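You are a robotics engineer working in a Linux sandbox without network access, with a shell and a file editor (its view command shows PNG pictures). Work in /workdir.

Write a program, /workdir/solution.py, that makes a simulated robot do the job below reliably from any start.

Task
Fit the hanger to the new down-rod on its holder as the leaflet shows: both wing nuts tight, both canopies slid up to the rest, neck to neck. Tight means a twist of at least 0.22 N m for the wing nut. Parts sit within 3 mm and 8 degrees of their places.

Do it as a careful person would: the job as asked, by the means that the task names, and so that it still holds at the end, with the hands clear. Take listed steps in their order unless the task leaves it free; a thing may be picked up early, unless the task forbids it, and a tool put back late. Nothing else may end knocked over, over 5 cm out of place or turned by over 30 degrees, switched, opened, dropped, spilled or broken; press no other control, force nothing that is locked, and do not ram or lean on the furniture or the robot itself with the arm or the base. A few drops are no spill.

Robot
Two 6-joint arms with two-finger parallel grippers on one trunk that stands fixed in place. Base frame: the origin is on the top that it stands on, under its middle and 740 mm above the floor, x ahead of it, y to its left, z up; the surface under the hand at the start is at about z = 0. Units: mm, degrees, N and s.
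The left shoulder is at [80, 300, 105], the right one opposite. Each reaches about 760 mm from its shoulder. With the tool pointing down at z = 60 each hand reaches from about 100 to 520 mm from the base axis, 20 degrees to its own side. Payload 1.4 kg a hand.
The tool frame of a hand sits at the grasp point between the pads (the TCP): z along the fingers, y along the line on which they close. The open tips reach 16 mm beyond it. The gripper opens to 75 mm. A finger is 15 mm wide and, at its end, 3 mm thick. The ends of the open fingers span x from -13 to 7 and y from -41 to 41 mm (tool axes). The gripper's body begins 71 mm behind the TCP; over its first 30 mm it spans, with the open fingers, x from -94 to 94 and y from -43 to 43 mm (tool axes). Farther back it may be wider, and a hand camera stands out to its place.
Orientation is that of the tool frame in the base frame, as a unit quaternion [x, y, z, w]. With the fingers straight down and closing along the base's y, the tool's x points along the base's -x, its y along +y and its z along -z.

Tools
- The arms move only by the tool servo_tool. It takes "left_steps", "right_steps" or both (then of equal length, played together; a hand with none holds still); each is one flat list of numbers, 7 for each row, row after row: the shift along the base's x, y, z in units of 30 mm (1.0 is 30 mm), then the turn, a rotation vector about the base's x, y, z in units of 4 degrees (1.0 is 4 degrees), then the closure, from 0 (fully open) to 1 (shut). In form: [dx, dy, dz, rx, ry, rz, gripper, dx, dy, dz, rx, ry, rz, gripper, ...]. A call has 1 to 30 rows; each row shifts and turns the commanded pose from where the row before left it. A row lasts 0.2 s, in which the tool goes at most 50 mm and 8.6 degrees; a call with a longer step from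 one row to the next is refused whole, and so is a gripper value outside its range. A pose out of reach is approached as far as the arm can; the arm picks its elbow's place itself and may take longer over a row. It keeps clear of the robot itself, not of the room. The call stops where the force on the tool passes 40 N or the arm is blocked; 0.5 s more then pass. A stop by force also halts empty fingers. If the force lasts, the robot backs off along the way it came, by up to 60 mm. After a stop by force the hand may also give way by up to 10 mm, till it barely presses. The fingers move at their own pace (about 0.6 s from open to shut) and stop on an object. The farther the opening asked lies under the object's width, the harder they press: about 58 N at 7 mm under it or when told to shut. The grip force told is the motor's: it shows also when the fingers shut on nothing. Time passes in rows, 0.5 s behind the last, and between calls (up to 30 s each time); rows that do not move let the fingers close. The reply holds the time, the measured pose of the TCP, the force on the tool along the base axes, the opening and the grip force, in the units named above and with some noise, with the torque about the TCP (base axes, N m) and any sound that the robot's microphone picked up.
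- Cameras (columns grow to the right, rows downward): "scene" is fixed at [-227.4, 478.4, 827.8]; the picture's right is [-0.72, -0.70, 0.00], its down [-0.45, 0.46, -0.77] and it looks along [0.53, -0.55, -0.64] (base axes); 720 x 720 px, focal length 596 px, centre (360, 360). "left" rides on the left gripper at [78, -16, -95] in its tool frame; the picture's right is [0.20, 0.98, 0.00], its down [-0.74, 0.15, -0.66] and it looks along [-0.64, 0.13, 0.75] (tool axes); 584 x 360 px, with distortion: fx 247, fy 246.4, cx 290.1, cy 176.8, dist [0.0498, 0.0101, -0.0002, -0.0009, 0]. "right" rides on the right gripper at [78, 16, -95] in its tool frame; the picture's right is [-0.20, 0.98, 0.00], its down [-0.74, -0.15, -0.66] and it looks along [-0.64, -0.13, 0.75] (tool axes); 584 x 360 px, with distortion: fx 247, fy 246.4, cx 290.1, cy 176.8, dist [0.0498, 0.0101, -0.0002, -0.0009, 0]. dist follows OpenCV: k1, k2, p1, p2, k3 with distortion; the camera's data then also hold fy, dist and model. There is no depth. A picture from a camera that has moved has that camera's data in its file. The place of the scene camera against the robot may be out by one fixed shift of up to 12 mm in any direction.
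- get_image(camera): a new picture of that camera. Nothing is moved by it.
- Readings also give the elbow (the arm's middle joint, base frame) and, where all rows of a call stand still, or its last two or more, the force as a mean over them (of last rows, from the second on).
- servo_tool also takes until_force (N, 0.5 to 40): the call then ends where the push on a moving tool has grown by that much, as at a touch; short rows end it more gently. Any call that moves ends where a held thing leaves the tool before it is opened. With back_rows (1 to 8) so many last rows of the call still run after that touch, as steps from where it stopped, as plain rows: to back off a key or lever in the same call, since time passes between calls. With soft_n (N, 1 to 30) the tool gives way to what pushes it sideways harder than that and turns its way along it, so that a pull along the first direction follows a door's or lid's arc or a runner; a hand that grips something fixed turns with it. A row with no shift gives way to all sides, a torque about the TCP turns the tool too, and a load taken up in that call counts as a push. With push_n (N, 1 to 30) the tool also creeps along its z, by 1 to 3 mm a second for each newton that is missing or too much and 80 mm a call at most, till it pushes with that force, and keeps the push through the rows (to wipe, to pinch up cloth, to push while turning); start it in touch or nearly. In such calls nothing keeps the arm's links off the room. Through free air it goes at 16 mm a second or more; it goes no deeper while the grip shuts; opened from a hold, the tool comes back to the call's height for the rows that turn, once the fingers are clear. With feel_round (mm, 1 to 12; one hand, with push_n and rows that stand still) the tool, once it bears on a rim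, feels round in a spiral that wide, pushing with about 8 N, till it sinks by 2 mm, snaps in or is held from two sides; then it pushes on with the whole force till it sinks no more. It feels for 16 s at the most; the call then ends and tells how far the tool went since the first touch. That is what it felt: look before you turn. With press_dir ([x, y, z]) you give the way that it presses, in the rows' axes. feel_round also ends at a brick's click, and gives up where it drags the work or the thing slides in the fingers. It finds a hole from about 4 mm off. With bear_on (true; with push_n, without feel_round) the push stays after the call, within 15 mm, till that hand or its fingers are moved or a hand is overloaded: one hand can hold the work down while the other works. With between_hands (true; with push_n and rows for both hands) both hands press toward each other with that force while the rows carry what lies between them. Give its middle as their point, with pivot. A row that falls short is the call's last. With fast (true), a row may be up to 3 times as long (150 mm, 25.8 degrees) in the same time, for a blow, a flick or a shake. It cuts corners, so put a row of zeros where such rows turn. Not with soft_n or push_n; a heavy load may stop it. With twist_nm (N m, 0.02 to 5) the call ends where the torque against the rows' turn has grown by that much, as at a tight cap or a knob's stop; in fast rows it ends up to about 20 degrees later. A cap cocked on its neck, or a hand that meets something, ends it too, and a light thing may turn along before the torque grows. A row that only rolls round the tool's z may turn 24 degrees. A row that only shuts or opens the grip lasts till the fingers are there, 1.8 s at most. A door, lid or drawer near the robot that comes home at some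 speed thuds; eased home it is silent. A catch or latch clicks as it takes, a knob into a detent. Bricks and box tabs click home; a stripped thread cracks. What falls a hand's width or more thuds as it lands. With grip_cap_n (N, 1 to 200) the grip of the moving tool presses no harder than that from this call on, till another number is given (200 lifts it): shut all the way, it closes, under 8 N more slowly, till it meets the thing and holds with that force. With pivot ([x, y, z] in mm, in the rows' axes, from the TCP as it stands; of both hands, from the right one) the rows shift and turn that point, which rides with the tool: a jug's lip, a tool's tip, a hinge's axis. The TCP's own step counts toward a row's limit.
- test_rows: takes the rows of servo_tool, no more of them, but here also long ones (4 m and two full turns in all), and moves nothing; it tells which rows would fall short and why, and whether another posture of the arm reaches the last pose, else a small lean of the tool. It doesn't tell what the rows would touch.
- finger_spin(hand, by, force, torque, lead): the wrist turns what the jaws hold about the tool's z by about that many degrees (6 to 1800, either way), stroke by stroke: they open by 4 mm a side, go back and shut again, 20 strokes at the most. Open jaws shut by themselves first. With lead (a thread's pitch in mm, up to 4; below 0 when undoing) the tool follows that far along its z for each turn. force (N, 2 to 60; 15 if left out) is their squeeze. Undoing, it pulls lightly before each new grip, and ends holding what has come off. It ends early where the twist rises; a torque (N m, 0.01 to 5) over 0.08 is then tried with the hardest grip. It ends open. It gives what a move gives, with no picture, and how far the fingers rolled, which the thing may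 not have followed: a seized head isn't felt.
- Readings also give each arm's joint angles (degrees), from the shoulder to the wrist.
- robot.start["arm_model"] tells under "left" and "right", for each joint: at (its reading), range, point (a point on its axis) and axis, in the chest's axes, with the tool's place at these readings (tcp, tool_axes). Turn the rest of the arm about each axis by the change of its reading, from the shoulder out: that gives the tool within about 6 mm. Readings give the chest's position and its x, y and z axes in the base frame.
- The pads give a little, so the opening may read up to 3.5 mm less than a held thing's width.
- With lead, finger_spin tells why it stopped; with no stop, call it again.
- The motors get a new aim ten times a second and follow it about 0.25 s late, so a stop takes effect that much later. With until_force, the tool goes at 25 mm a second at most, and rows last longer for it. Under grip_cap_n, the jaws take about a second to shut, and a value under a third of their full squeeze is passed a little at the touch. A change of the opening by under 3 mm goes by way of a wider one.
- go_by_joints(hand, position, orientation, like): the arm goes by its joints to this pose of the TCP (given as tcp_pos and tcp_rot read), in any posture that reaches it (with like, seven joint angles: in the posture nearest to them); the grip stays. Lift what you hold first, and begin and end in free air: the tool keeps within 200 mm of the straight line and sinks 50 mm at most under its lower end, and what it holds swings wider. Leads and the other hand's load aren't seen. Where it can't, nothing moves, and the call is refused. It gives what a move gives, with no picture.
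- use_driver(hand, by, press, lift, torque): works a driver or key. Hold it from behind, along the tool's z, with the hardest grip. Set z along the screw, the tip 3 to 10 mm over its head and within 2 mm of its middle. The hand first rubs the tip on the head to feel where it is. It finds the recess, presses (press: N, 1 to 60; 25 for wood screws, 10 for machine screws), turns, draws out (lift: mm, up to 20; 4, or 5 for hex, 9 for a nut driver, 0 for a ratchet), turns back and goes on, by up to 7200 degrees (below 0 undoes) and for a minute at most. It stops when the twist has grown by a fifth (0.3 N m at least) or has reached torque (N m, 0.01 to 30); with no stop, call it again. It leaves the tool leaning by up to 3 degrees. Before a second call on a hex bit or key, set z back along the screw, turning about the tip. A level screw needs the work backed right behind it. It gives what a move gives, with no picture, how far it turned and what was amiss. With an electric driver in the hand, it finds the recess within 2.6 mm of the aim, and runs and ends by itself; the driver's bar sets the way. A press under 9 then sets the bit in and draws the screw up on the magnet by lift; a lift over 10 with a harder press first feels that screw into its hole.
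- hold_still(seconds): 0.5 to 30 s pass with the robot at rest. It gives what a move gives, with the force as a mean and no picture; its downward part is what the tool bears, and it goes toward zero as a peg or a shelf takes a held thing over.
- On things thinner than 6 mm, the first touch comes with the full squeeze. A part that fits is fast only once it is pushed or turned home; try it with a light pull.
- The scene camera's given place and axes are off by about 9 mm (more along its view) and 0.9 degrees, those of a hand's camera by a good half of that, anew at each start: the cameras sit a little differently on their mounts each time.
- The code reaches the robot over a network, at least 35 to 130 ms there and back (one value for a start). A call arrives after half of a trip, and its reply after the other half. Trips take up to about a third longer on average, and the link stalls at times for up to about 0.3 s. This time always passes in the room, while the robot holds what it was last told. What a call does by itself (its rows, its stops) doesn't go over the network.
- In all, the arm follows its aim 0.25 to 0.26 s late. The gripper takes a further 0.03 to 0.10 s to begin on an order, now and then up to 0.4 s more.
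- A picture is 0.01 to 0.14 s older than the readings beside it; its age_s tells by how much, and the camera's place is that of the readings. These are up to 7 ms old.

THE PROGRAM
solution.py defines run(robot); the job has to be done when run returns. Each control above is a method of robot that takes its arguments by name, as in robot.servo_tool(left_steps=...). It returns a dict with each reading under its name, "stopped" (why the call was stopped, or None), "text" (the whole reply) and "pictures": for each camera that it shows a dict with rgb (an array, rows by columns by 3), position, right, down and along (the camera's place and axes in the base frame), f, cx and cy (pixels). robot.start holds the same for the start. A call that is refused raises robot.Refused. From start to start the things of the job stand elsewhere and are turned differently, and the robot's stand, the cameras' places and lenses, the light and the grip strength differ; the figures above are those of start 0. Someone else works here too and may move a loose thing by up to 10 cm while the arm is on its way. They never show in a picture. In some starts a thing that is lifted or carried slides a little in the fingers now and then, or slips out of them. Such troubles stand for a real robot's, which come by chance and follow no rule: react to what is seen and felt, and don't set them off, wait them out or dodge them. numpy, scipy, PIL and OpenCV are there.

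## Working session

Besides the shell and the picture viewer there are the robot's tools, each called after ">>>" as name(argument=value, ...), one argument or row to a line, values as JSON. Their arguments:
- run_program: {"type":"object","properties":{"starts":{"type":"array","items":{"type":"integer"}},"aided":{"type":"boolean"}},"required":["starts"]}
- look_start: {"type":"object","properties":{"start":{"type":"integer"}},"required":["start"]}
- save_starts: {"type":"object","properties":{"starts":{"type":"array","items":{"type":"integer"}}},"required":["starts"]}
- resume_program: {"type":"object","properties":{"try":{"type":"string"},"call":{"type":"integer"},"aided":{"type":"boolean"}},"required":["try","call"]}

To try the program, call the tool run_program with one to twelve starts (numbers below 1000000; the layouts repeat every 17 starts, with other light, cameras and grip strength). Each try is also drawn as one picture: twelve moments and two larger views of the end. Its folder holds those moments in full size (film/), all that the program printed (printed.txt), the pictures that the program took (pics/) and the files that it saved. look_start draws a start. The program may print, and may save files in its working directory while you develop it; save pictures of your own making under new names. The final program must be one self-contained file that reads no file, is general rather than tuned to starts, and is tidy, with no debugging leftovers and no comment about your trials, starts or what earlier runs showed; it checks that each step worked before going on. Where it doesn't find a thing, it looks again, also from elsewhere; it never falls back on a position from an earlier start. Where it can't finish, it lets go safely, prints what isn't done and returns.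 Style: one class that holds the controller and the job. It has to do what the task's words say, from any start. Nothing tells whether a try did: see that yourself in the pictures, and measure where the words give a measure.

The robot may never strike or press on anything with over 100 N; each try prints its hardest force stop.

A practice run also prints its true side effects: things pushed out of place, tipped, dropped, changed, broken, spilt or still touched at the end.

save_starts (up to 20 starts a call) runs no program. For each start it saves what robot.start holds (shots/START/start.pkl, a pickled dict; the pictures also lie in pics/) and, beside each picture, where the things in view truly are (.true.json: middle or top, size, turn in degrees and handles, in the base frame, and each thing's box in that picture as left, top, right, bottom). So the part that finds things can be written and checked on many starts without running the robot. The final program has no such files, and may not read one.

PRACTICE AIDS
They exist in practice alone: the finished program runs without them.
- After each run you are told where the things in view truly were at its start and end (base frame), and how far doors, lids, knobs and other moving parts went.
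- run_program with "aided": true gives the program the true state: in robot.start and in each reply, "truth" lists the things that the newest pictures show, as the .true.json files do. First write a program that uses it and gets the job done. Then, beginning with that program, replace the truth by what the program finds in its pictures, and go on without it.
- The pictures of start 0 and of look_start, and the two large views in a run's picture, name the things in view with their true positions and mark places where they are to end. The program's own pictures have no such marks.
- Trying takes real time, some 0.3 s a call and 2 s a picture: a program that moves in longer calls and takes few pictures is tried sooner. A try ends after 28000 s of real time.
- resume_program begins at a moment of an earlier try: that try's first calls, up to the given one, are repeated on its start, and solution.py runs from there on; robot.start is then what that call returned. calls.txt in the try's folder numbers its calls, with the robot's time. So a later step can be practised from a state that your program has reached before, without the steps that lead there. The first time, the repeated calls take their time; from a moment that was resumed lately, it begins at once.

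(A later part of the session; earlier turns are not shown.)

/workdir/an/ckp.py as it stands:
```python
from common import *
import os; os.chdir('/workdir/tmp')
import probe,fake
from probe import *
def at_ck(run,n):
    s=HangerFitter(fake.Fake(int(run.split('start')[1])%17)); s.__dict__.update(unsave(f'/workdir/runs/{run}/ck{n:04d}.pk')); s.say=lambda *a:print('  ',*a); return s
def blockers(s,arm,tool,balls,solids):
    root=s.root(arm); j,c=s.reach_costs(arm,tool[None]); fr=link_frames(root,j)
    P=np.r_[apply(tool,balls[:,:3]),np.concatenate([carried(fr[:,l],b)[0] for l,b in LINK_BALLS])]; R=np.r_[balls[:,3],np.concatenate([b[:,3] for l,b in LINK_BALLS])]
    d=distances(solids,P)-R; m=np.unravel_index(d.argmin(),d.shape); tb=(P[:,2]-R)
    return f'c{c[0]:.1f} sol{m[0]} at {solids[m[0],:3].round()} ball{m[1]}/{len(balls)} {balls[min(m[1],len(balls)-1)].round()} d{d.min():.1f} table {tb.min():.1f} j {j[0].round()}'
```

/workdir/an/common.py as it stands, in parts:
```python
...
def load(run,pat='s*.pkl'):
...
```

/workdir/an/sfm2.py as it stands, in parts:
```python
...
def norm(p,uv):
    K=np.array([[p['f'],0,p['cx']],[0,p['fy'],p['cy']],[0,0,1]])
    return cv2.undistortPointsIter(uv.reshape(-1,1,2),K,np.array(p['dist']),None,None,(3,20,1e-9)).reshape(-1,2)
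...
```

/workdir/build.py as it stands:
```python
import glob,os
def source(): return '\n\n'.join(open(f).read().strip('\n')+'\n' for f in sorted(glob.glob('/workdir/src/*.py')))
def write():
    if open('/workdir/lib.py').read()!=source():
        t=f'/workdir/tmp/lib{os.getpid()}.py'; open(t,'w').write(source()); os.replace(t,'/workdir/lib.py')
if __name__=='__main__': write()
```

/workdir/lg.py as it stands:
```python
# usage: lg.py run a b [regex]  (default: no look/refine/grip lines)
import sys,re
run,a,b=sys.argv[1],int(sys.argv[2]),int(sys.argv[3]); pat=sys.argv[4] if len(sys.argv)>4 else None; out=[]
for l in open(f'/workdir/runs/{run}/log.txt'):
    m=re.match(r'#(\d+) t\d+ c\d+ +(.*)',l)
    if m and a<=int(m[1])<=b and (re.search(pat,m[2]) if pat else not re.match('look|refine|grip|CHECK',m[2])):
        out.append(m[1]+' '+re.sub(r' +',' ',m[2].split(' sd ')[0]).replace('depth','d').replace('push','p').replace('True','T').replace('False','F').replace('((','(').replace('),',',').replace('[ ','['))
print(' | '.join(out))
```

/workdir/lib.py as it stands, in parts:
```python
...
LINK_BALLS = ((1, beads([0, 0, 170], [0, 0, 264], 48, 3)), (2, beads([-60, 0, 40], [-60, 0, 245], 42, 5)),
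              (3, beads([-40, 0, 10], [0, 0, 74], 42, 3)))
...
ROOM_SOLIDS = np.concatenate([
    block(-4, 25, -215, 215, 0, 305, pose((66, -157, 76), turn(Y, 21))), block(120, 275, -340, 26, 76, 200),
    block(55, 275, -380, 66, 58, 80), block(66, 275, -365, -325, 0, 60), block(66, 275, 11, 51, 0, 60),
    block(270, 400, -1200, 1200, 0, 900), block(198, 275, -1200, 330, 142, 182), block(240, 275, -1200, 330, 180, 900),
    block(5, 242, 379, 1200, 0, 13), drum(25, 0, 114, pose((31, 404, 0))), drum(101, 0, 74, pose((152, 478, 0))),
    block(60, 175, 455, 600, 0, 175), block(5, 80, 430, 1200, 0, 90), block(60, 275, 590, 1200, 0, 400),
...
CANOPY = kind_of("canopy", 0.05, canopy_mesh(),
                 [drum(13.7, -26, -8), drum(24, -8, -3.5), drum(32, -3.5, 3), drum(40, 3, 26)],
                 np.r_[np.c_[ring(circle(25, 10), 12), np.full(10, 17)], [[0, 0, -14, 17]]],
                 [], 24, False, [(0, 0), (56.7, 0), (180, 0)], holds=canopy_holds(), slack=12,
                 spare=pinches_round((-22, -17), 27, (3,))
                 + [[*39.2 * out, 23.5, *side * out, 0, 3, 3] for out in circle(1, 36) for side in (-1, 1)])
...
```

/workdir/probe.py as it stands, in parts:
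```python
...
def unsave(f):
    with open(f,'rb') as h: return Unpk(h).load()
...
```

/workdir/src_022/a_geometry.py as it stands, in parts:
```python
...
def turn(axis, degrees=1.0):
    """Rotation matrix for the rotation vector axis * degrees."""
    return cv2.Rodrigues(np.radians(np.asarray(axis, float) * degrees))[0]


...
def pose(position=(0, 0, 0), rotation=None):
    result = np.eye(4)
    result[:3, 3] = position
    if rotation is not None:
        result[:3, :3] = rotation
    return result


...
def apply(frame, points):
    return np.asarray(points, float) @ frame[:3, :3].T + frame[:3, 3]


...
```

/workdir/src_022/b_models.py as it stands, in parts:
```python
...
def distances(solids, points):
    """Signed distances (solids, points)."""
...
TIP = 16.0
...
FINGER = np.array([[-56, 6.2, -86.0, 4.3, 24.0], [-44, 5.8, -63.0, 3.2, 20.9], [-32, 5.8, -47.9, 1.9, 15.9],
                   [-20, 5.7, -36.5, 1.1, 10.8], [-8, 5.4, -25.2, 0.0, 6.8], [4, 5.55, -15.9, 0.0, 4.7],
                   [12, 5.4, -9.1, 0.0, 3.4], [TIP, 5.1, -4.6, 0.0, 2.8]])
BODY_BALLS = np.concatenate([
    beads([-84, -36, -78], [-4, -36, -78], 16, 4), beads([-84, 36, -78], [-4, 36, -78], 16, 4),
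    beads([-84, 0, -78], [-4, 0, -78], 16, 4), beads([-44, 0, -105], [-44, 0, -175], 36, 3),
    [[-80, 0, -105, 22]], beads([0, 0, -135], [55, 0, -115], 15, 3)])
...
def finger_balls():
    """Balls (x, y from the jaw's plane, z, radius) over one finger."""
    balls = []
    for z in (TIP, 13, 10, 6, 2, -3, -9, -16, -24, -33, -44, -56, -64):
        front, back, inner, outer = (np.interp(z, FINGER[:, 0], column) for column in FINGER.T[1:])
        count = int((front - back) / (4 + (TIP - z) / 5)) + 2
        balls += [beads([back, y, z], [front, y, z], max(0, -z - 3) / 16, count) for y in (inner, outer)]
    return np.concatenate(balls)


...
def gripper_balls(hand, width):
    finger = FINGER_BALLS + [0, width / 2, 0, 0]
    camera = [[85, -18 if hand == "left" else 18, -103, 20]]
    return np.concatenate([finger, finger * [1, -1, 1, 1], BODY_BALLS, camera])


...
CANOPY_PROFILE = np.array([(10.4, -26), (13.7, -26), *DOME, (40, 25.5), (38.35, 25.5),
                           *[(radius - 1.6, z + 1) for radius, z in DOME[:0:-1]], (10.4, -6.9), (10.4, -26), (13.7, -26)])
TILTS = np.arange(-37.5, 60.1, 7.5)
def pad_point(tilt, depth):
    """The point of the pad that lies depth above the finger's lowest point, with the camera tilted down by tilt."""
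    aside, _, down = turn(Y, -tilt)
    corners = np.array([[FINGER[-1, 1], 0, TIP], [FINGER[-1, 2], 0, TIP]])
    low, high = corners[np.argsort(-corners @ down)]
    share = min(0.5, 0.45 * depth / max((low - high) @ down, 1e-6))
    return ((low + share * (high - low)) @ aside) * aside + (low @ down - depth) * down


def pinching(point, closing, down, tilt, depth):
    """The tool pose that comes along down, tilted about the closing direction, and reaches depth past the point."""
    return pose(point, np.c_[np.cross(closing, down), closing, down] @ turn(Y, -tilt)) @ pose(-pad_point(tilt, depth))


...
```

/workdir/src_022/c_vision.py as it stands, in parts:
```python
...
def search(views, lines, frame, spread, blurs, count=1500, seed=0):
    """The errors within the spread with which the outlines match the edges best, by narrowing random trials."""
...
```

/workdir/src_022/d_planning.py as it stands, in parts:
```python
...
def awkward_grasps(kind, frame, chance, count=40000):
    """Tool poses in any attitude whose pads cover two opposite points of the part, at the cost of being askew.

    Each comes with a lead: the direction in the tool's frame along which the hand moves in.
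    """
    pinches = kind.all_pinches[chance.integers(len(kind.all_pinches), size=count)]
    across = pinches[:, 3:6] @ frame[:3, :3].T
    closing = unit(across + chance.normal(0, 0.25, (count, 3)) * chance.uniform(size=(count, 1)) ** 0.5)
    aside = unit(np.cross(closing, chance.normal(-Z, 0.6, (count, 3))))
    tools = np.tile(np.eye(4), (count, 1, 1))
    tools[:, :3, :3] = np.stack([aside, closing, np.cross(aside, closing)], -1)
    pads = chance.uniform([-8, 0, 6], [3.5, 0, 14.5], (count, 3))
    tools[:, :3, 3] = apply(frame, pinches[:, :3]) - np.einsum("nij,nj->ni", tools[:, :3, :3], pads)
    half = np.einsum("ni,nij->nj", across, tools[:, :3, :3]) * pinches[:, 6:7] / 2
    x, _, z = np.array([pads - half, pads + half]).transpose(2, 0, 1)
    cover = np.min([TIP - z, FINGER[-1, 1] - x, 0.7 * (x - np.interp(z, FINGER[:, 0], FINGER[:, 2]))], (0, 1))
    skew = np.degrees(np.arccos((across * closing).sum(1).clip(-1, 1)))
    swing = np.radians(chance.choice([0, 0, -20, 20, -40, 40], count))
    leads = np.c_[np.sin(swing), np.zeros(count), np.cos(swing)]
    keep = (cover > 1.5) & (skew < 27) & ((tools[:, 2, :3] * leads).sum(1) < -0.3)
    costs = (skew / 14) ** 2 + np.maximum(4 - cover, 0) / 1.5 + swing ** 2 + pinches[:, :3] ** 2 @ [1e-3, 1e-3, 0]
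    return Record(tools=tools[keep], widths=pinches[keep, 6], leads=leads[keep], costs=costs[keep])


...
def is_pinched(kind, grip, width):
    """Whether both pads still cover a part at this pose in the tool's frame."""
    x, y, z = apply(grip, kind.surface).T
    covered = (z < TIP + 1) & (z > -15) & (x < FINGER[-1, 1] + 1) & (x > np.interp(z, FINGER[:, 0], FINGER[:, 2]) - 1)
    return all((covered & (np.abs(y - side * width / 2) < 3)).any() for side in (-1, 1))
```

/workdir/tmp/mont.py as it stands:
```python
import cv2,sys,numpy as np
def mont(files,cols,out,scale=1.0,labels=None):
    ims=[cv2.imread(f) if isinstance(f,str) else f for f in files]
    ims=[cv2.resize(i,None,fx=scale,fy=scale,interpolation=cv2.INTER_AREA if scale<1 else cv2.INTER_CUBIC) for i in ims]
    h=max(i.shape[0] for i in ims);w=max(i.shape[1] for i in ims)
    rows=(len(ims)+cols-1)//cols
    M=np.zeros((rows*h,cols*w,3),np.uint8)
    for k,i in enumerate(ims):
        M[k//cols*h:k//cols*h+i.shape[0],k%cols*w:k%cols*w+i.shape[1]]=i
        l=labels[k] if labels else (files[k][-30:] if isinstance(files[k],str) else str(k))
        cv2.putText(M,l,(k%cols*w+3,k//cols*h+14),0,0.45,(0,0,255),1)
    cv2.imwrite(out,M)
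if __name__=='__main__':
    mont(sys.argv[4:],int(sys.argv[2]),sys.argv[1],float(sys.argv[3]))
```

View /workdir/tmp/a.png

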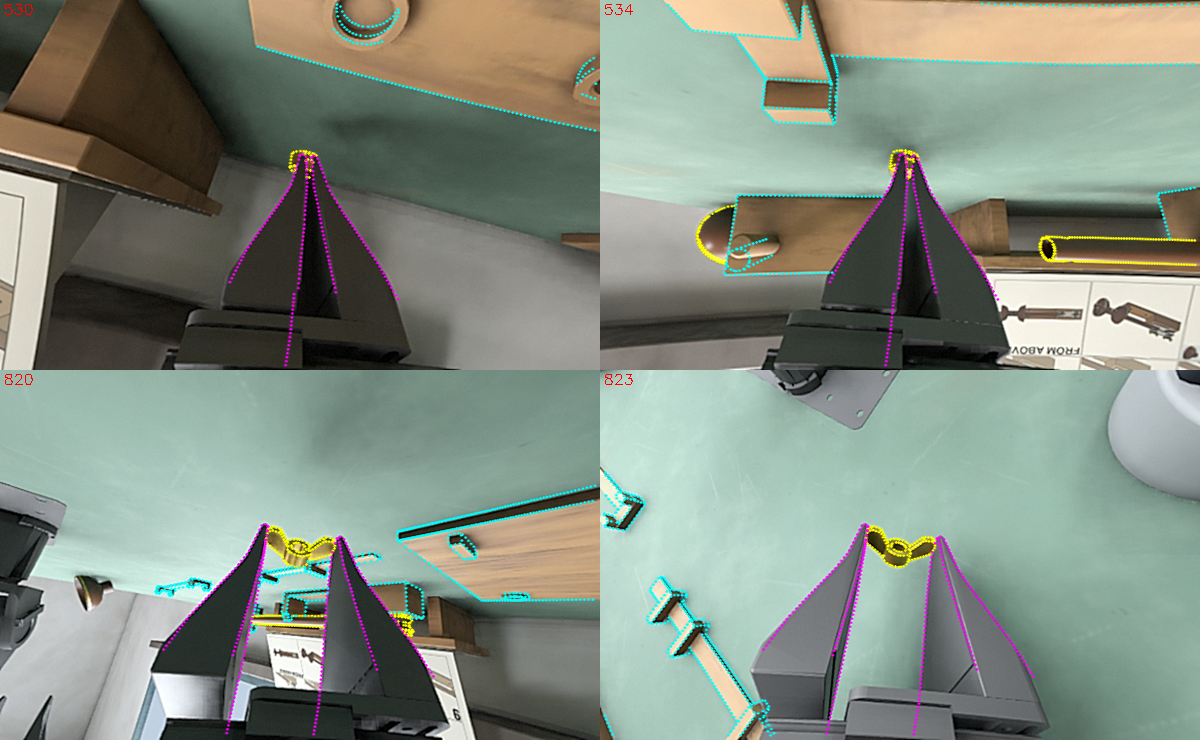

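```bash
cd /workdir; ls runs/022_start519 | grep -v "^v0\|^v1\|^ck" ; python - <<'E'
import pickle,json,re,ast,numpy as np
s=pickle.load(open('shots/0/start.pkl','rb'))
print([j['range'] for j in s['arm_model']['left']['joints']] if 'joints' in s['arm_model']['left'] else s['arm_model']['left'].keys())
T=json.load(open('runs/022_start519/truth.json'))
print([(t['centre'],t.get('yaw'),t.get('tilt')) for t in T if 'leaf' in t['name']])
# large forces
for blk in open('runs/022_start519/texts.txt').read().split('\n#'):
    n=int(blk.lstrip('#').split()[0])
    for h in('left','right'):
        m=re.search(h+'_contact_force: (.*)',blk)
        if m:
            f=np.array(ast.literal_eval(m[1]))
            if np.linalg.norm(f)>17: print(n,h[0],f.round().astype(int),re.search(h+'_tcp_pos: (.*)',blk)[1],end='; ')
E
python lg.py 022_start519 0 2000 'PLAN|TROUBLE' | cut -c1-1800
```

```text
calls.txt
film
film.png
log.txt
pics
printed.txt
sag.txt
solution.py
texts.txt
truth.json
dict_keys(['at', 'range', 'point', 'axis', 'slides', 'tcp', 'tool_axes'])
[([606.0, 150.0, 214.0], -90.0, 0), ([608.0, 164.0, 214.0], -89.0, 0), ([608.0, 165.0, 214.0], -89.0, 0)]
224 l [-2  2 25] [461.5, 155.4, 89.1]; 227 l [ 0  1 19] [461.4, 155.3, 95.3]; 96 PLAN bolt left 0.45 5.5 F 7.8 [0. 0. 1.] [0. 0. 55.5] 0 | 117 PLAN bolt left 0.66 5.5 F 7.8 [0. 0. 1.] [0. -64. 55.5] 0 | 139 PLAN strap left 0.81 36.5 F 26.0 [0. 0. 1.] [0. -32. 41.5] 0 | 166 PLAN bush left 0.72 33.5 F 13.0 [0. 0. 1.] [0. 0. 52.3] 0 | 192 PLAN rod left 2.45 33.5 F 19.0 [0. 0. 1.] [0. -199.2 52.5] 0 | 243 PLAN reel left 0.53 33.5 F 40.0 [0. 0. 1.] [0. 0. 52.] 0 | 271 PLAN strap left 1.26 14.5 F 26.0 [0. 0. 1.] [0. -32. 63.5] 0 | 295 PLAN washer left 0.58 11.2 F 24.0 [0. 0. 1.] [0. 0. 66.3] 0 | 319 PLAN washer left 0.59 11.2 F 24.0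 [0. 0. 1.] [0. -64. 66.3] 0 | 343 PLAN wing nut left 1.73 9.2 F 38.6 [0. 0. 1.] [0. -64. 76.] 150 | 498 PLAN wing nut left 2.77 0.0 F 38.6 [0. 0. 1.] [-260. -280. 8.7] 0 | 513 PLAN wing nut left 0.79 9.2 F 38.6 [0. 0. 1.] [0. 0. 76.] 150 | 672 PLAN canopy right 2.37 0.0 F 3.0 [0. 0. 1.] [-280. -360. 26.07] 0 | 688 PLAN canopy left 2.3 95.9 F 27.0 [0. 0. 1.] [0. -246.6 52.5] 0 | 721 PLAN canopy right 2.26 0.0 T 3.0 [0.34 0. 0.94] [-280. -360. 28.21] 0 | 737 PLAN canopy right 1.3 76.8 F 3.0 [0. 0. 1.] [0. -298.6 52.5] 0
```

```bash
cd /workdir; python - <<'E'
import re,glob,numpy as np
for d in sorted(glob.glob('runs/022_*')):
    L=open(d+'/log.txt').read().split('\n'); out=[]
    for i,l in enumerate(L):
        if re.search(r' home ',l):
            for m in L[i+1:i+4]:
                g=re.search(r'refine (\S+) (\w+) ([\d.]+) (\d+) \[(.*?)\] \[(.*?)\]',m)
                if g:
                    v=np.array(g[5].split(),float)
                    if np.linalg.norm(v[:2])>1.3 or abs(v[2])>1.3 or np.abs(v[3:5]).max()>2.5 or (g[1] in('rod','strap') and abs(v[5])>1) or g[2]!='True': out.append(f'{m.split()[0]}{g[1]} {float(g[3]):.1f} {v.round(1)}'.replace('  ',' '))
                    break
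    print(d[-3:],'; '.join(out))
E
cat an/t50.py | head -20; cat an/t54.py; cat an/plantest.py
```

```text
511 #755canopy 0.7 [ 0.5 -0.6 0.4 -3.6 0.1 -0.4]; #803canopy 0.8 [-1.8 -5.2 0.1 3.4 -0.  0.1]; #818canopy 0.8 [-1.8 -1.3 -0.3 2.5 0.1 1.4]
512 
513 #787canopy 0.7 [ 0.2 -0.6 0.8 -3.4 -0.1 -1.4]; #838canopy 0.8 [ 0.9 -2.1 -0.  3.  0. -0.4]
515 #840canopy 0.8 [ 0.4 -0.3 0.7 -2.7 0. -0.2]; #877canopy 0.9 [ 0. -1.6 -0.1 3.3 -0.1 -0.7]
516 
517 #856canopy 0.6 [ 0.1 -0.1 0.6 3.6 -0.7 -0. ]
519 #721canopy 0.8 [ 0.1 -0.6 0.7 -3.5 -0.2 -0.7]; #773canopy 0.8 [ 1.2 -1.6 1.3 2.9 -0.1 -1. ]
520 #337washer 0.6 [ 1.6 0.9 0.  0.  0.1 -0.3]; #766canopy 0.8 [ 0.5 -0.  0.9 -2.9 -0.2 0.2]
522 #822canopy 0.9 [ 0.2 -0.2 0.1 -2.8 -0.1 -0. ]; #852canopy 0.9 [ 0.4 -1.5 -0.  3.4 0.1 -0.3]
523 #818canopy 0.7 [ 0.3 -0.3 0.8 -3.1 -0.  0.4]; #908canopy 0.7 [ 2.6 -5.7 0.4 1.7 -0.1 -1.4]; #923canopy 0.7 [ 3. -4.8 0.4 1.9 -0.3 -0.4]; #938canopy 0.7 [ 1.9 -4.9 0.2 1.7 -0.1 -0.9]; #950canopy 0.7 [ 1.6 -4.5 0.2 1.9 -0.1 -0.4]; #962canopy 0.8 [ 1.5 -4.4 0.1 2.9 -0. -0.1]; #974canopy 0.7 [ 1.3 -3.8 0.5 1.9 -0.1 0.1]
525 #903canopy 0.6 [-0.7 0.  0. -2.7 -0.  0.1]; #935canopy 0.8 [ 0.8 -1.8 1.1 3.1 -0.2 -0.7]
526 #253rod 0.9 [-0.6 -0. -0.1 -0.5 -0.  4.9]
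from show import *
import re,glob
for d in sorted(glob.glob('/workdir/runs/02[12]_*')):
    run=d.split('/')[-1]; L=open(d+'/log.txt').read().splitlines()
    for i,l in enumerate(L):
        if 'PLAN rod' in l:
            nx=[x for x in L[i+1:i+200] if re.search(' (push|PLAN|TROUBLE) ',x)][:1]
            s=' '.join(l.split()[3:9])
            if nx and ' push ' in nx[0]:
                n=int(nx[0].split()[0][1:])-1
                v=view_of(run,n); m=np.array([[0,-64,62.]]); px=project(v,m)[0]
                loc=apply(inverse(v.tool),m)[0]
                hid=sample(v.hidden,px[None],cv2.INTER_NEAREST)
                j=[k for k in range(i,len(L)) if ' home ' in L[k]][0]
                print(run,s,'hole in tool',loc.round(),'px',px.round(),'hidden',hid,'tries',sum(' try ' in x or ' push 2.5' in x for x in L[i:j]),'downs',sum(' down ' in x for x in L[i:j]),L[j].split('home')[1],[x.split('rod')[1][:70] for x in L[j:j+4] if 'refine rod' in x])
            else: print(run,s)
from ckp import *
s=at_ck('022_start517',856); t=[t for t in s.things if t.hanging and not s.is_fitted(t)][0]; target=STEPS[12].targets[0]; arm=s.arms['right']
solids=s.obstacles(arm,[t],planning=True)
for left in (42,20,0):
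    f=shifted(target.frames[0],-left*Y); tools,w=grasps_of(CANOPY,f); j,c=s.reach_costs(arm,tools); h=s.holds_for(arm,t,f,solids)
    print(left,len(tools),'reach',np.isfinite(c).sum(),[np.isfinite(c[w==x]).sum() for x in (3,27)],'free',[(h.widths==x).sum() for x in (3,27)],np.sort(h.costs)[:4])
    for k in np.flatnonzero(np.isfinite(c)&(w==27))[np.argsort(c[np.isfinite(c)&(w==27)])][::6][:6]:
        print('   z',tools[k][:3,2],'x',tools[k][:3,0],blockers(s,arm,tools[k],gripper_balls('right',39),solids))
print(sorted({(w,round(np.degrees(np.arcsin(h[2,2]))),round(float(h[2,0]),1)) for h,w in CANOPY.holds}))
from common import *
import os; os.chdir('/workdir/tmp')
import probe,fake
from probe import *
def found_things(k):
    from sv import truth_run,RUNS
    T=truth_run(RUNS[k]); out=[]
    for t in unsave(f'/workdir/tmp/found{k}.pk'):
        q=min((q for q in T if q.kind is t.kind),key=lambda q:np.linalg.norm(q.at-t.frame[:3,3]))
        f=t.frame.copy()
        if np.linalg.norm(q.at-f[:3,3])>3: f[:3,3]=q.at
        out.append(thing_of(t.kind,f,spread_of(2,2,.7,.5,.5,2)))
    return out
def fitter(k):
    s=HangerFitter(fake.Fake(k)); s.errors[:2]=-origin(k)[:2]; s.things=found_things(k); s.searching=False
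    s.say=lambda *a:None
    for a in s.arms.values(): a.joints=a.parked
    return s
if __name__=='__main__':
  for k in map(int,sys.argv[1:]):
    s=fitter(k); out=[]; t0=time.time()
    for n,st in enumerate(STEPS):
        kind,targets=st.kind,st.targets
        c=[t for t in s.things if t.kind is kind and not s.is_fitted(t)]
        if not c: out.append(kind.name+' ?'); continue
        for m in range(6):
            t1=time.time(); w=next((t for t in s.things if not s.is_fitted(t) and s.is_in_the_way(t,kind)),None)
            p=s.choose([w],next(x.targets for x in STEPS if x.kind is w.kind),False) if w else s.choose(c,targets)
            dt=f'({time.time()-t1:.0f}s)'*(time.time()-t1>8)
            if p is None: out.append((w.kind if w else kind).name.upper()+' NONE'+dt); s.fitted[n]=c[0]; c[0].frame=targets[0].frames[0]; break
            if p.target is None:
                T=p.thing.frame@p.hold; out.append(f'SHOVE {p.arm.name[0]}{p.cost:.1f} way{p.way} z{T[:3,2]} at{T[:3,3]}'+dt); p.thing.frame=nearest_rest(p.thing.kind,shifted(p.thing.frame,SHOVE*p.way)); continue
            stg=not p.target.entry
            tag=('WAY ' if w else '')+f'{p.thing.kind.name[-4:]} {p.arm.name[0]}{p.cost:.1f}'+('>' if stg else '')+('' if stg or p.target is targets[0] else '*')+dt
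            if p.awkward:
                T=p.thing.frame@p.hold; tag+=f'[AWK w{p.width}/{p.opening} tilt{angle_between(T[:3,2],-Z):.0f} lean{np.degrees(np.arcsin(T[2,1])):.0f} lead{p.lead[0]:.1f} left{angle_between(p.goal[:3,2],Z):.0f}]'
            if stg or p.cost>4 or dt: out.append(tag)
            if stg: p.thing.moves+=1; p.thing.frame=nearest_rest(p.thing.kind,p.goal)
            else: s.fitted[n]=p.thing; p.thing.frame=p.goal if kind is not CANOPY else targets[0].frames[0]; break
    print(k,'|'.join(out),round(time.time()-t0,1),flush=True)
```

```bash
cd /workdir/an; cat > t55.py <<'E'
from common import *
from probe import unsave
import glob,os
for d in sorted(glob.glob('/workdir/runs/022_*')):
    out=[]
    for f in sorted(glob.glob(d+'/v*.pk')):
        v=unsave(f); b=gripper_balls(v.hand,v.width); fr=v.links[v.hand]
        P=np.r_[apply(v.tool,b[:,:3]),np.concatenate([apply(fr[l],x[:,:3]) for l,x in LINK_BALLS])]; R=np.r_[b[:,3],np.concatenate([x[:,3] for l,x in LINK_BALLS])]
        D=distances(ROOM_SOLIDS,P)-R; m=np.unravel_index(D.argmin(),D.shape)
        if D.min()<9: out.append(f'#{v.n}{v.hand[0]} s{m[0]} b{b[min(m[1],len(b)-1)].round().astype(int).tolist()} {D.min():.0f}')
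    print(d[-3:],out[:6],len(out))
E
python t55.py; cd ..; python lg.py 022_start523 895 990 'PLAN|TROUBLE|home|down|refine canopy' | cut -c1-2500; python - <<'E'
import json
T=json.load(open('/workdir/runs/022_start523/truth.json'))
print([(round(t['centre'][0]-460),round(t['centre'][1]-314),t['centre'][2]) for t in T if 'canopy' in t['name'] and abs(t['centre'][0]-460)<6][-22:])
E
```

```text
511 [] 0
512 [] 0
513 [] 0
515 ['#546l s9 b[-55, 48, -56, 3] 9'] 1
516 [] 0
517 [] 0
519 ['#240l s2 b[-84, -36, -78, 16] 3'] 1
520 [] 0
522 [] 0
523 ['#771r s6 b[-84, 36, -78, 16] 8'] 1
525 ['#253l s6 b[-86, 49, -56, 3] 8'] 1
526 [] 0
895 down 77.8 72.96 3.41 | 898 down 77.8 73.85 4.06 | 901 down 77.8 73.3 3.56 | 904 down 77.8 74.02 3.21 | 905 home 76.8 73.74 2.88 | 908 refine canopy T 0.73 249 [2.55 -5.67 0.45 1.66 -0.07 -1.38] [1.42 -302.33 51.5 ] | 908 PLAN p right 3.42 3.0 3.73 | 910 refine canopy T 0.78 343 [0.42 -0.06 -0.6 0.12 0.1 0.04] [1.57 -302.3 51.4 ] | 912 refine canopy T 0.73 288 [0.43 -0.07 0.13 0.01 -0.01 -0.07] [1.64 -302.34 51.42] | 916 down 78.5 73.9 2.52 | 919 down 78.5 74.52 3.42 | 920 home 76.8 74.38 3.32 | 923 refine canopy T 0.71 378 [3.03 -4.8 0.41 1.9 -0.3 -0.45] [1.77 -301.74 51.45] | 923 PLAN p right 3.42 3.0 3.14 | 925 refine canopy T 0.78 353 [0.5 -0.51 -0.2 -0.02 -0.04 -0.03] [1.92 -301.88 51.4 ] | 927 refine canopy T 0.71 284 [1.03 -0.45 -0.22 -0.06 -0.04 -0.16] [2.16 -302.01 51.35] | 931 down 79.2 73.7 3.37 | 934 down 79.2 75.23 2.66 | 935 home 76.8 74.84 2.1 | 938 refine canopy T 0.72 255 [1.88 -4.89 0.24 1.72 -0.11 -0.86] [1.2 -301.92 51.47] | 938 PLAN p right 3.42 3.0 3.32 | 940 refine canopy T 0.79 347 [0.63 0.16 -0.45 0.2 -0.1 0.08] [1.51 -301.72 51.33] | 942 refine canopy T 0.74 279 [0.56 -0.3 0.22 0. -0.11 -0.1 ] [1.62 -301.81 51.35] | 946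 down 79.9 75.29 1.07 | 947 home 76.8 75.47 2.56 | 950 refine canopy T 0.73 252 [1.59 -4.5 0.2 1.94 -0.07 -0.39] [1.1 -301.71 51.46] | 950 PLAN p right 3.42 3.0 3.11 | 952 refine canopy T 0.78 359 [0.13 0.29 -0.34 0.2 -0.13 0.13] [1.26 -301.49 51.36] | 954 refine canopy T 0.74 281 [0.76 -0.57 -0.23 -0.05 -0.06 -0.18] [1.45 -301.63 51.31] | 958 down 80.6 75.8 1.84 | 959 home 76.8 75.67 2.76 | 962 refine canopy T 0.77 250 [1.48 -4.44 0.08 2.92 -0.04 -0.1 ] [1.06 -301.68 51.43] | 962 PLAN p right 3.41 3.0 3.08 | 964 refine canopy T 0.81 347 [-0.2 0.46 0.03 0.25 -0.21 0.25] [1.09 -301.44 51.4 ] | 966 refine canopy T 0.75 287 [0.7 -0.67 -0.18 -0.04 -0.04 -0.17] [1.25 -301.61 51.36] | 970 down 81.3 75.1 1.71 | 971 home 76.8 75.98 2.61 | 974 refine canopy T 0.74 253 [1.28 -3.81 0.52 1.88 -0.11 0.09] [0.9 -301.32 51.55] | 977 refine canopy T 0.91 101 [-0.79 2.14 -0.18 -0.01 0.07 -0.03] [0.4 -244.78 52.2 ] | 977 refine canopy T 0.83 81 [-0.23 0.34 0.17 -0.06 -0.01 -0.09] [0.72 -300.97 51.66]
[(-1, -315, 53.0), (-1, -307, 53.0), (0, -299, 53.0), (0, -246, 52.0), (0, -298, 53.0), (0, -245, 52.0), (-1, -302, 53.0), (-1, -303, 53.0), (-1, -298, 53.0), (-1, -301, 53.0), (0, -298, 52.0), (0, -299, 52.0), (1, -245, 52.0), (1, -298, 53.0), (1, -299, 52.0), (-2, -299, 53.0), (-1, -245, 52.0), (1, -298, 52.0), (2, -297, 53.0), (0, -298, 54.0), (1, -298, 54.0), (1, -297, 54.0)]
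```

```bash
cd /workdir; python - <<'E'
import re
p='src/b_models.py'; s=open(p).read()
s=s.replace("""                   [12, 5.4, -9.1, 0.0, 3.4], [TIP, 5.1, -4.6, 0.0, 2.8]])
""","""                   [12, 5.4, -9.1, 0.0, 3.4], [TIP, 5.1, -4.6, 0.0, 2.8]])
# The finger as it touches things: the pad's back corner stands out.
PAD = np.minimum(FINGER, [np.inf, np.inf, -10, np.inf, np.inf])
""")
s=s.replace("(np.interp(z, FINGER[:, 0], column) for column in FINGER.T[1:])","(np.interp(z, PAD[:, 0], column) for column in PAD.T[1:])")
s=s.replace("corners = np.array([[FINGER[-1, 1], 0, TIP], [FINGER[-1, 2], 0, TIP]])","corners = np.array([[PAD[-1, 1], 0, TIP], [PAD[-1, 2], 0, TIP]])")
open(p,'w').write(s)
p='src/d_planning.py'; s=open(p).read()
s=s.replace("cover = np.min([TIP - z, FINGER[-1, 1] - x, 0.7 * (x - np.interp(z, FINGER[:, 0], FINGER[:, 2]))], (0, 1))","cover = np.min([TIP - z, PAD[-1, 1] - x, 0.7 * (x - np.interp(z, PAD[:, 0], PAD[:, 2]))], (0, 1))")
s=s.replace("covered = (z < TIP + 1) & (z > -15) & (x < FINGER[-1, 1] + 1) & (x > np.interp(z, FINGER[:, 0], FINGER[:, 2]) - 1)","covered = (z < TIP + 3) & (z > -15) & (x < PAD[-1, 1] + 2) & (x > np.interp(z, PAD[:, 0], PAD[:, 2]) - 2)")
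open(p,'w').write(s)
E
grep -n "PAD" src/*.py | cut -c1-120; python build.py; cd an; cat > t56.py <<'E'
from common import *
wall = cKDTree(np.concatenate([np.linspace(a, b, 12) for a, b in zip(CANOPY_PROFILE, CANOPY_PROFILE[1:])]))
print('tilts',TILTS)
for side in (-1,1):
  for z in (-21,-22.5,-24):
    for depth in (7,4):
      row=[]
      for tilt in TILTS:
        tool=pinching((0,0,z),side*Y,-X,tilt,depth); b=gripper_balls('left',39); x,y,zz=apply(tool,b[:,:3]).T
        row.append((wall.query(np.c_[np.hypot(x,y),zz])[0]-b[:,3]).min())
      print('neck side',side,'z',z,'d',depth,np.round(row,1))
  row=[]
  for tilt in TILTS:
        tool=pinching((39.2, -side * np.interp(tilt, (0, 60), (-2, 5)), 20), side * X, -Z, tilt, 4.5); b=gripper_balls('left',15); x,y,zz=apply(tool,b[:,:3]).T
        row.append((wall.query(np.c_[np.hypot(x,y),zz])[0]-b[:,3]).min())
  print('rim',side,np.round(row,1))
print([pad_point(t,7).round(1).tolist() for t in (-30,-15,0,15,30)],[pad_point(t,.9).round(1).tolist() for t in (-30,-15,0,15,30)])
E
python t56.py
```

```text
src/b_models.py:59:PAD = np.minimum(FINGER, [np.inf, np.inf, -10, np.inf, np.inf])
src/b_models.py:93:        front, back, inner, outer = (np.interp(z, PAD[:, 0], column) for column in PAD.T[1:])
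src/b_models.py:216:    corners = np.array([[PAD[-1, 1], 0, TIP], [PAD[-1, 2], 0, TIP]])
src/d_planning.py:134:    cover = np.min([TIP - z, PAD[-1, 1] - x, 0.7 * (x - np.interp(z, PAD[:, 0], PAD[:, 2]))], (0, 
src/d_planning.py:199:    covered = (z < TIP + 3) & (z > -15) & (x < PAD[-1, 1] + 2) & (x > np.interp(z, PAD[:, 0], PAD[
tilts [-37.5 -30.  -22.5 -15.   -7.5   0.    7.5  15.   22.5  30.   37.5  45.   52.5  60. ]
neck side -1 z -21 d 7 [-1.2 -0.6 -1.  -1.8 -1.1 -0.8  0.1  4.6  5.8  5.8  5.8  5.8  5.8  5.8]
neck side -1 z -21 d 4 [-0.4 -1.3 -1.7 -1.2 -0.9 -0.6  1.8  5.2  5.2  5.   5.4  5.8  5.8  5.8]
neck side -1 z -22.5 d 7 [-0.7 -1.  -1.2 -1.7 -0.8 -0.8  1.1  5.6  5.8  5.8  5.8  5.8  5.8  5.8]
neck side -1 z -22.5 d 4 [-0.  -1.4 -1.6 -0.7 -1.2 -0.2  2.8  5.8  5.8  5.8  5.8  5.8  5.8  5.8]
neck side -1 z -24 d 7 [-1.9 -1.5 -0.9 -1.7 -0.4 -0.4  2.1  5.8  5.8  5.8  5.8  5.8  5.8  5.8]
neck side -1 z -24 d 4 [-0.3 -1.  -1.7 -0.6 -1.1 -0.1  3.8  5.8  5.8  5.8  5.8  5.8  5.8  5.8]
rim -1 [0.2 0.9 3.2 3.2 4.1 3.4 3.6 3.9 4.5 4.7 4.6 4.5 4.4 2.6]
neck side 1 z -21 d 7 [ 5.8  5.8  5.8  5.8  5.8  5.8  5.5  3.5  0.6 -0.9 -1.5 -0.9 -0.9 -1.4]
neck side 1 z -21 d 4 [ 5.4  5.   5.2  5.8  5.8  5.8  5.8  4.8  3.9  1.3 -0.5 -1.6 -0.9 -1.2]
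neck side 1 z -22.5 d 7 [ 5.8  5.8  5.8  5.8  5.8  5.8  5.8  4.8  1.6 -0.6 -1.2 -0.9 -0.7 -1.5]
neck side 1 z -22.5 d 4 [ 5.9  5.8  5.8  5.8  5.8  5.8  5.8  5.8  5.1  2.3 -0.7 -1.  -1.2 -1.5]
neck side 1 z -24 d 7 [ 5.8  5.8  5.8  5.8  5.8  5.8  5.8  5.8  2.6  0.2 -0.8 -0.9 -0.9 -1.5]
neck side 1 z -24 d 4 [ 5.9  5.8  5.8  5.8  5.8  5.8  5.8  5.8  5.8  3.4  0.1 -1.  -2.5 -1.3]
rim 1 [0.2 0.9 3.2 3.2 4.1 3.4 3.6 3.9 4.5 4.7 4.6 4.5 4.4 2.6]
[[-1.8, 0.0, 12.7], [-1.1, 0.0, 11.1], [-2.4, 0.0, 9.0], [-3.8, 0.0, 11.1], [-3.1, 0.0, 12.7]] [[-8.9, 0.0, 15.6], [-8.3, 0.0, 15.5], [-2.4, 0.0, 15.1], [3.4, 0.0, 15.5], [4.0, 0.0, 15.6]]
```

```bash
cd /workdir; python setm.py <<'E'
def canopy_holds():
    """Tool poses in the canopy's frame that pinch its rim or its neck and keep clear of the rest, with their widths."""
    wall = cKDTree(np.concatenate([np.linspace(a, b, 12) for a, b in zip(CANOPY_PROFILE, CANOPY_PROFILE[1:])]))
    holds = []
    for side, tilt in ((side, tilt) for side in (-1, 1) for tilt in TILTS):
        rim = pinching((39.2, -side * np.interp(tilt, (0, 60), (-2, 5)), 20), side * X, -Z, tilt, 4.5)
        necks = [(pinching((0, 0, z), side * Y, -X, tilt, depth), 27.0, (30, 39)) for z, depth in ((-21.5, 7), (-18, 4))]
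        for tool, width, openings in [(rim, 3.0, (15,))] + necks:
            balls = np.concatenate([gripper_balls("left", opening) for opening in openings])
            x, y, z = apply(tool, balls[:, :3]).T
            if (wall.query(np.c_[np.hypot(x, y), z])[0] - balls[:, 3]).min() > (2.5 if tool is rim else 1.1):
                holds += [(pose(rotation=turn(Z, angle)) @ tool, width) for angle in range(0, 360, 15)]
    return holds
E
python build.py; cd an; python - <<'E'
from common import *
print(len(CANOPY.holds)); print(sorted({(round(np.degrees(np.arcsin(h[2,2]))),round(float(h[2,0]),1),round(float(apply(h,[0,0,12])[2]))) for h,w in CANOPY.holds if w>5}))
E
```

```text
1128
[(-15, 1.0, -18), (-7, 1.0, -19), (-7, 1.0, -15), (0, 1.0, -19), (0, 1.0, -16), (7, 1.0, -20), (7, 1.0, -16), (15, -1.0, -25), (15, -1.0, -21), (15, 1.0, -20), (15, 1.0, -16), (22, -0.9, -25), (22, 0.9, -21), (30, -0.9, -25), (30, 0.9, -20), (37, -0.8, -24), (37, 0.8, -20), (38, -0.8, -24), (38, 0.8, -20), (45, -0.7, -24), (45, -0.7, -19), (52, -0.6, -24), (52, -0.6, -19), (53, -0.6, -24), (53, -0.6, -19), (60, -0.5, -24), (60, -0.5, -20)]
```

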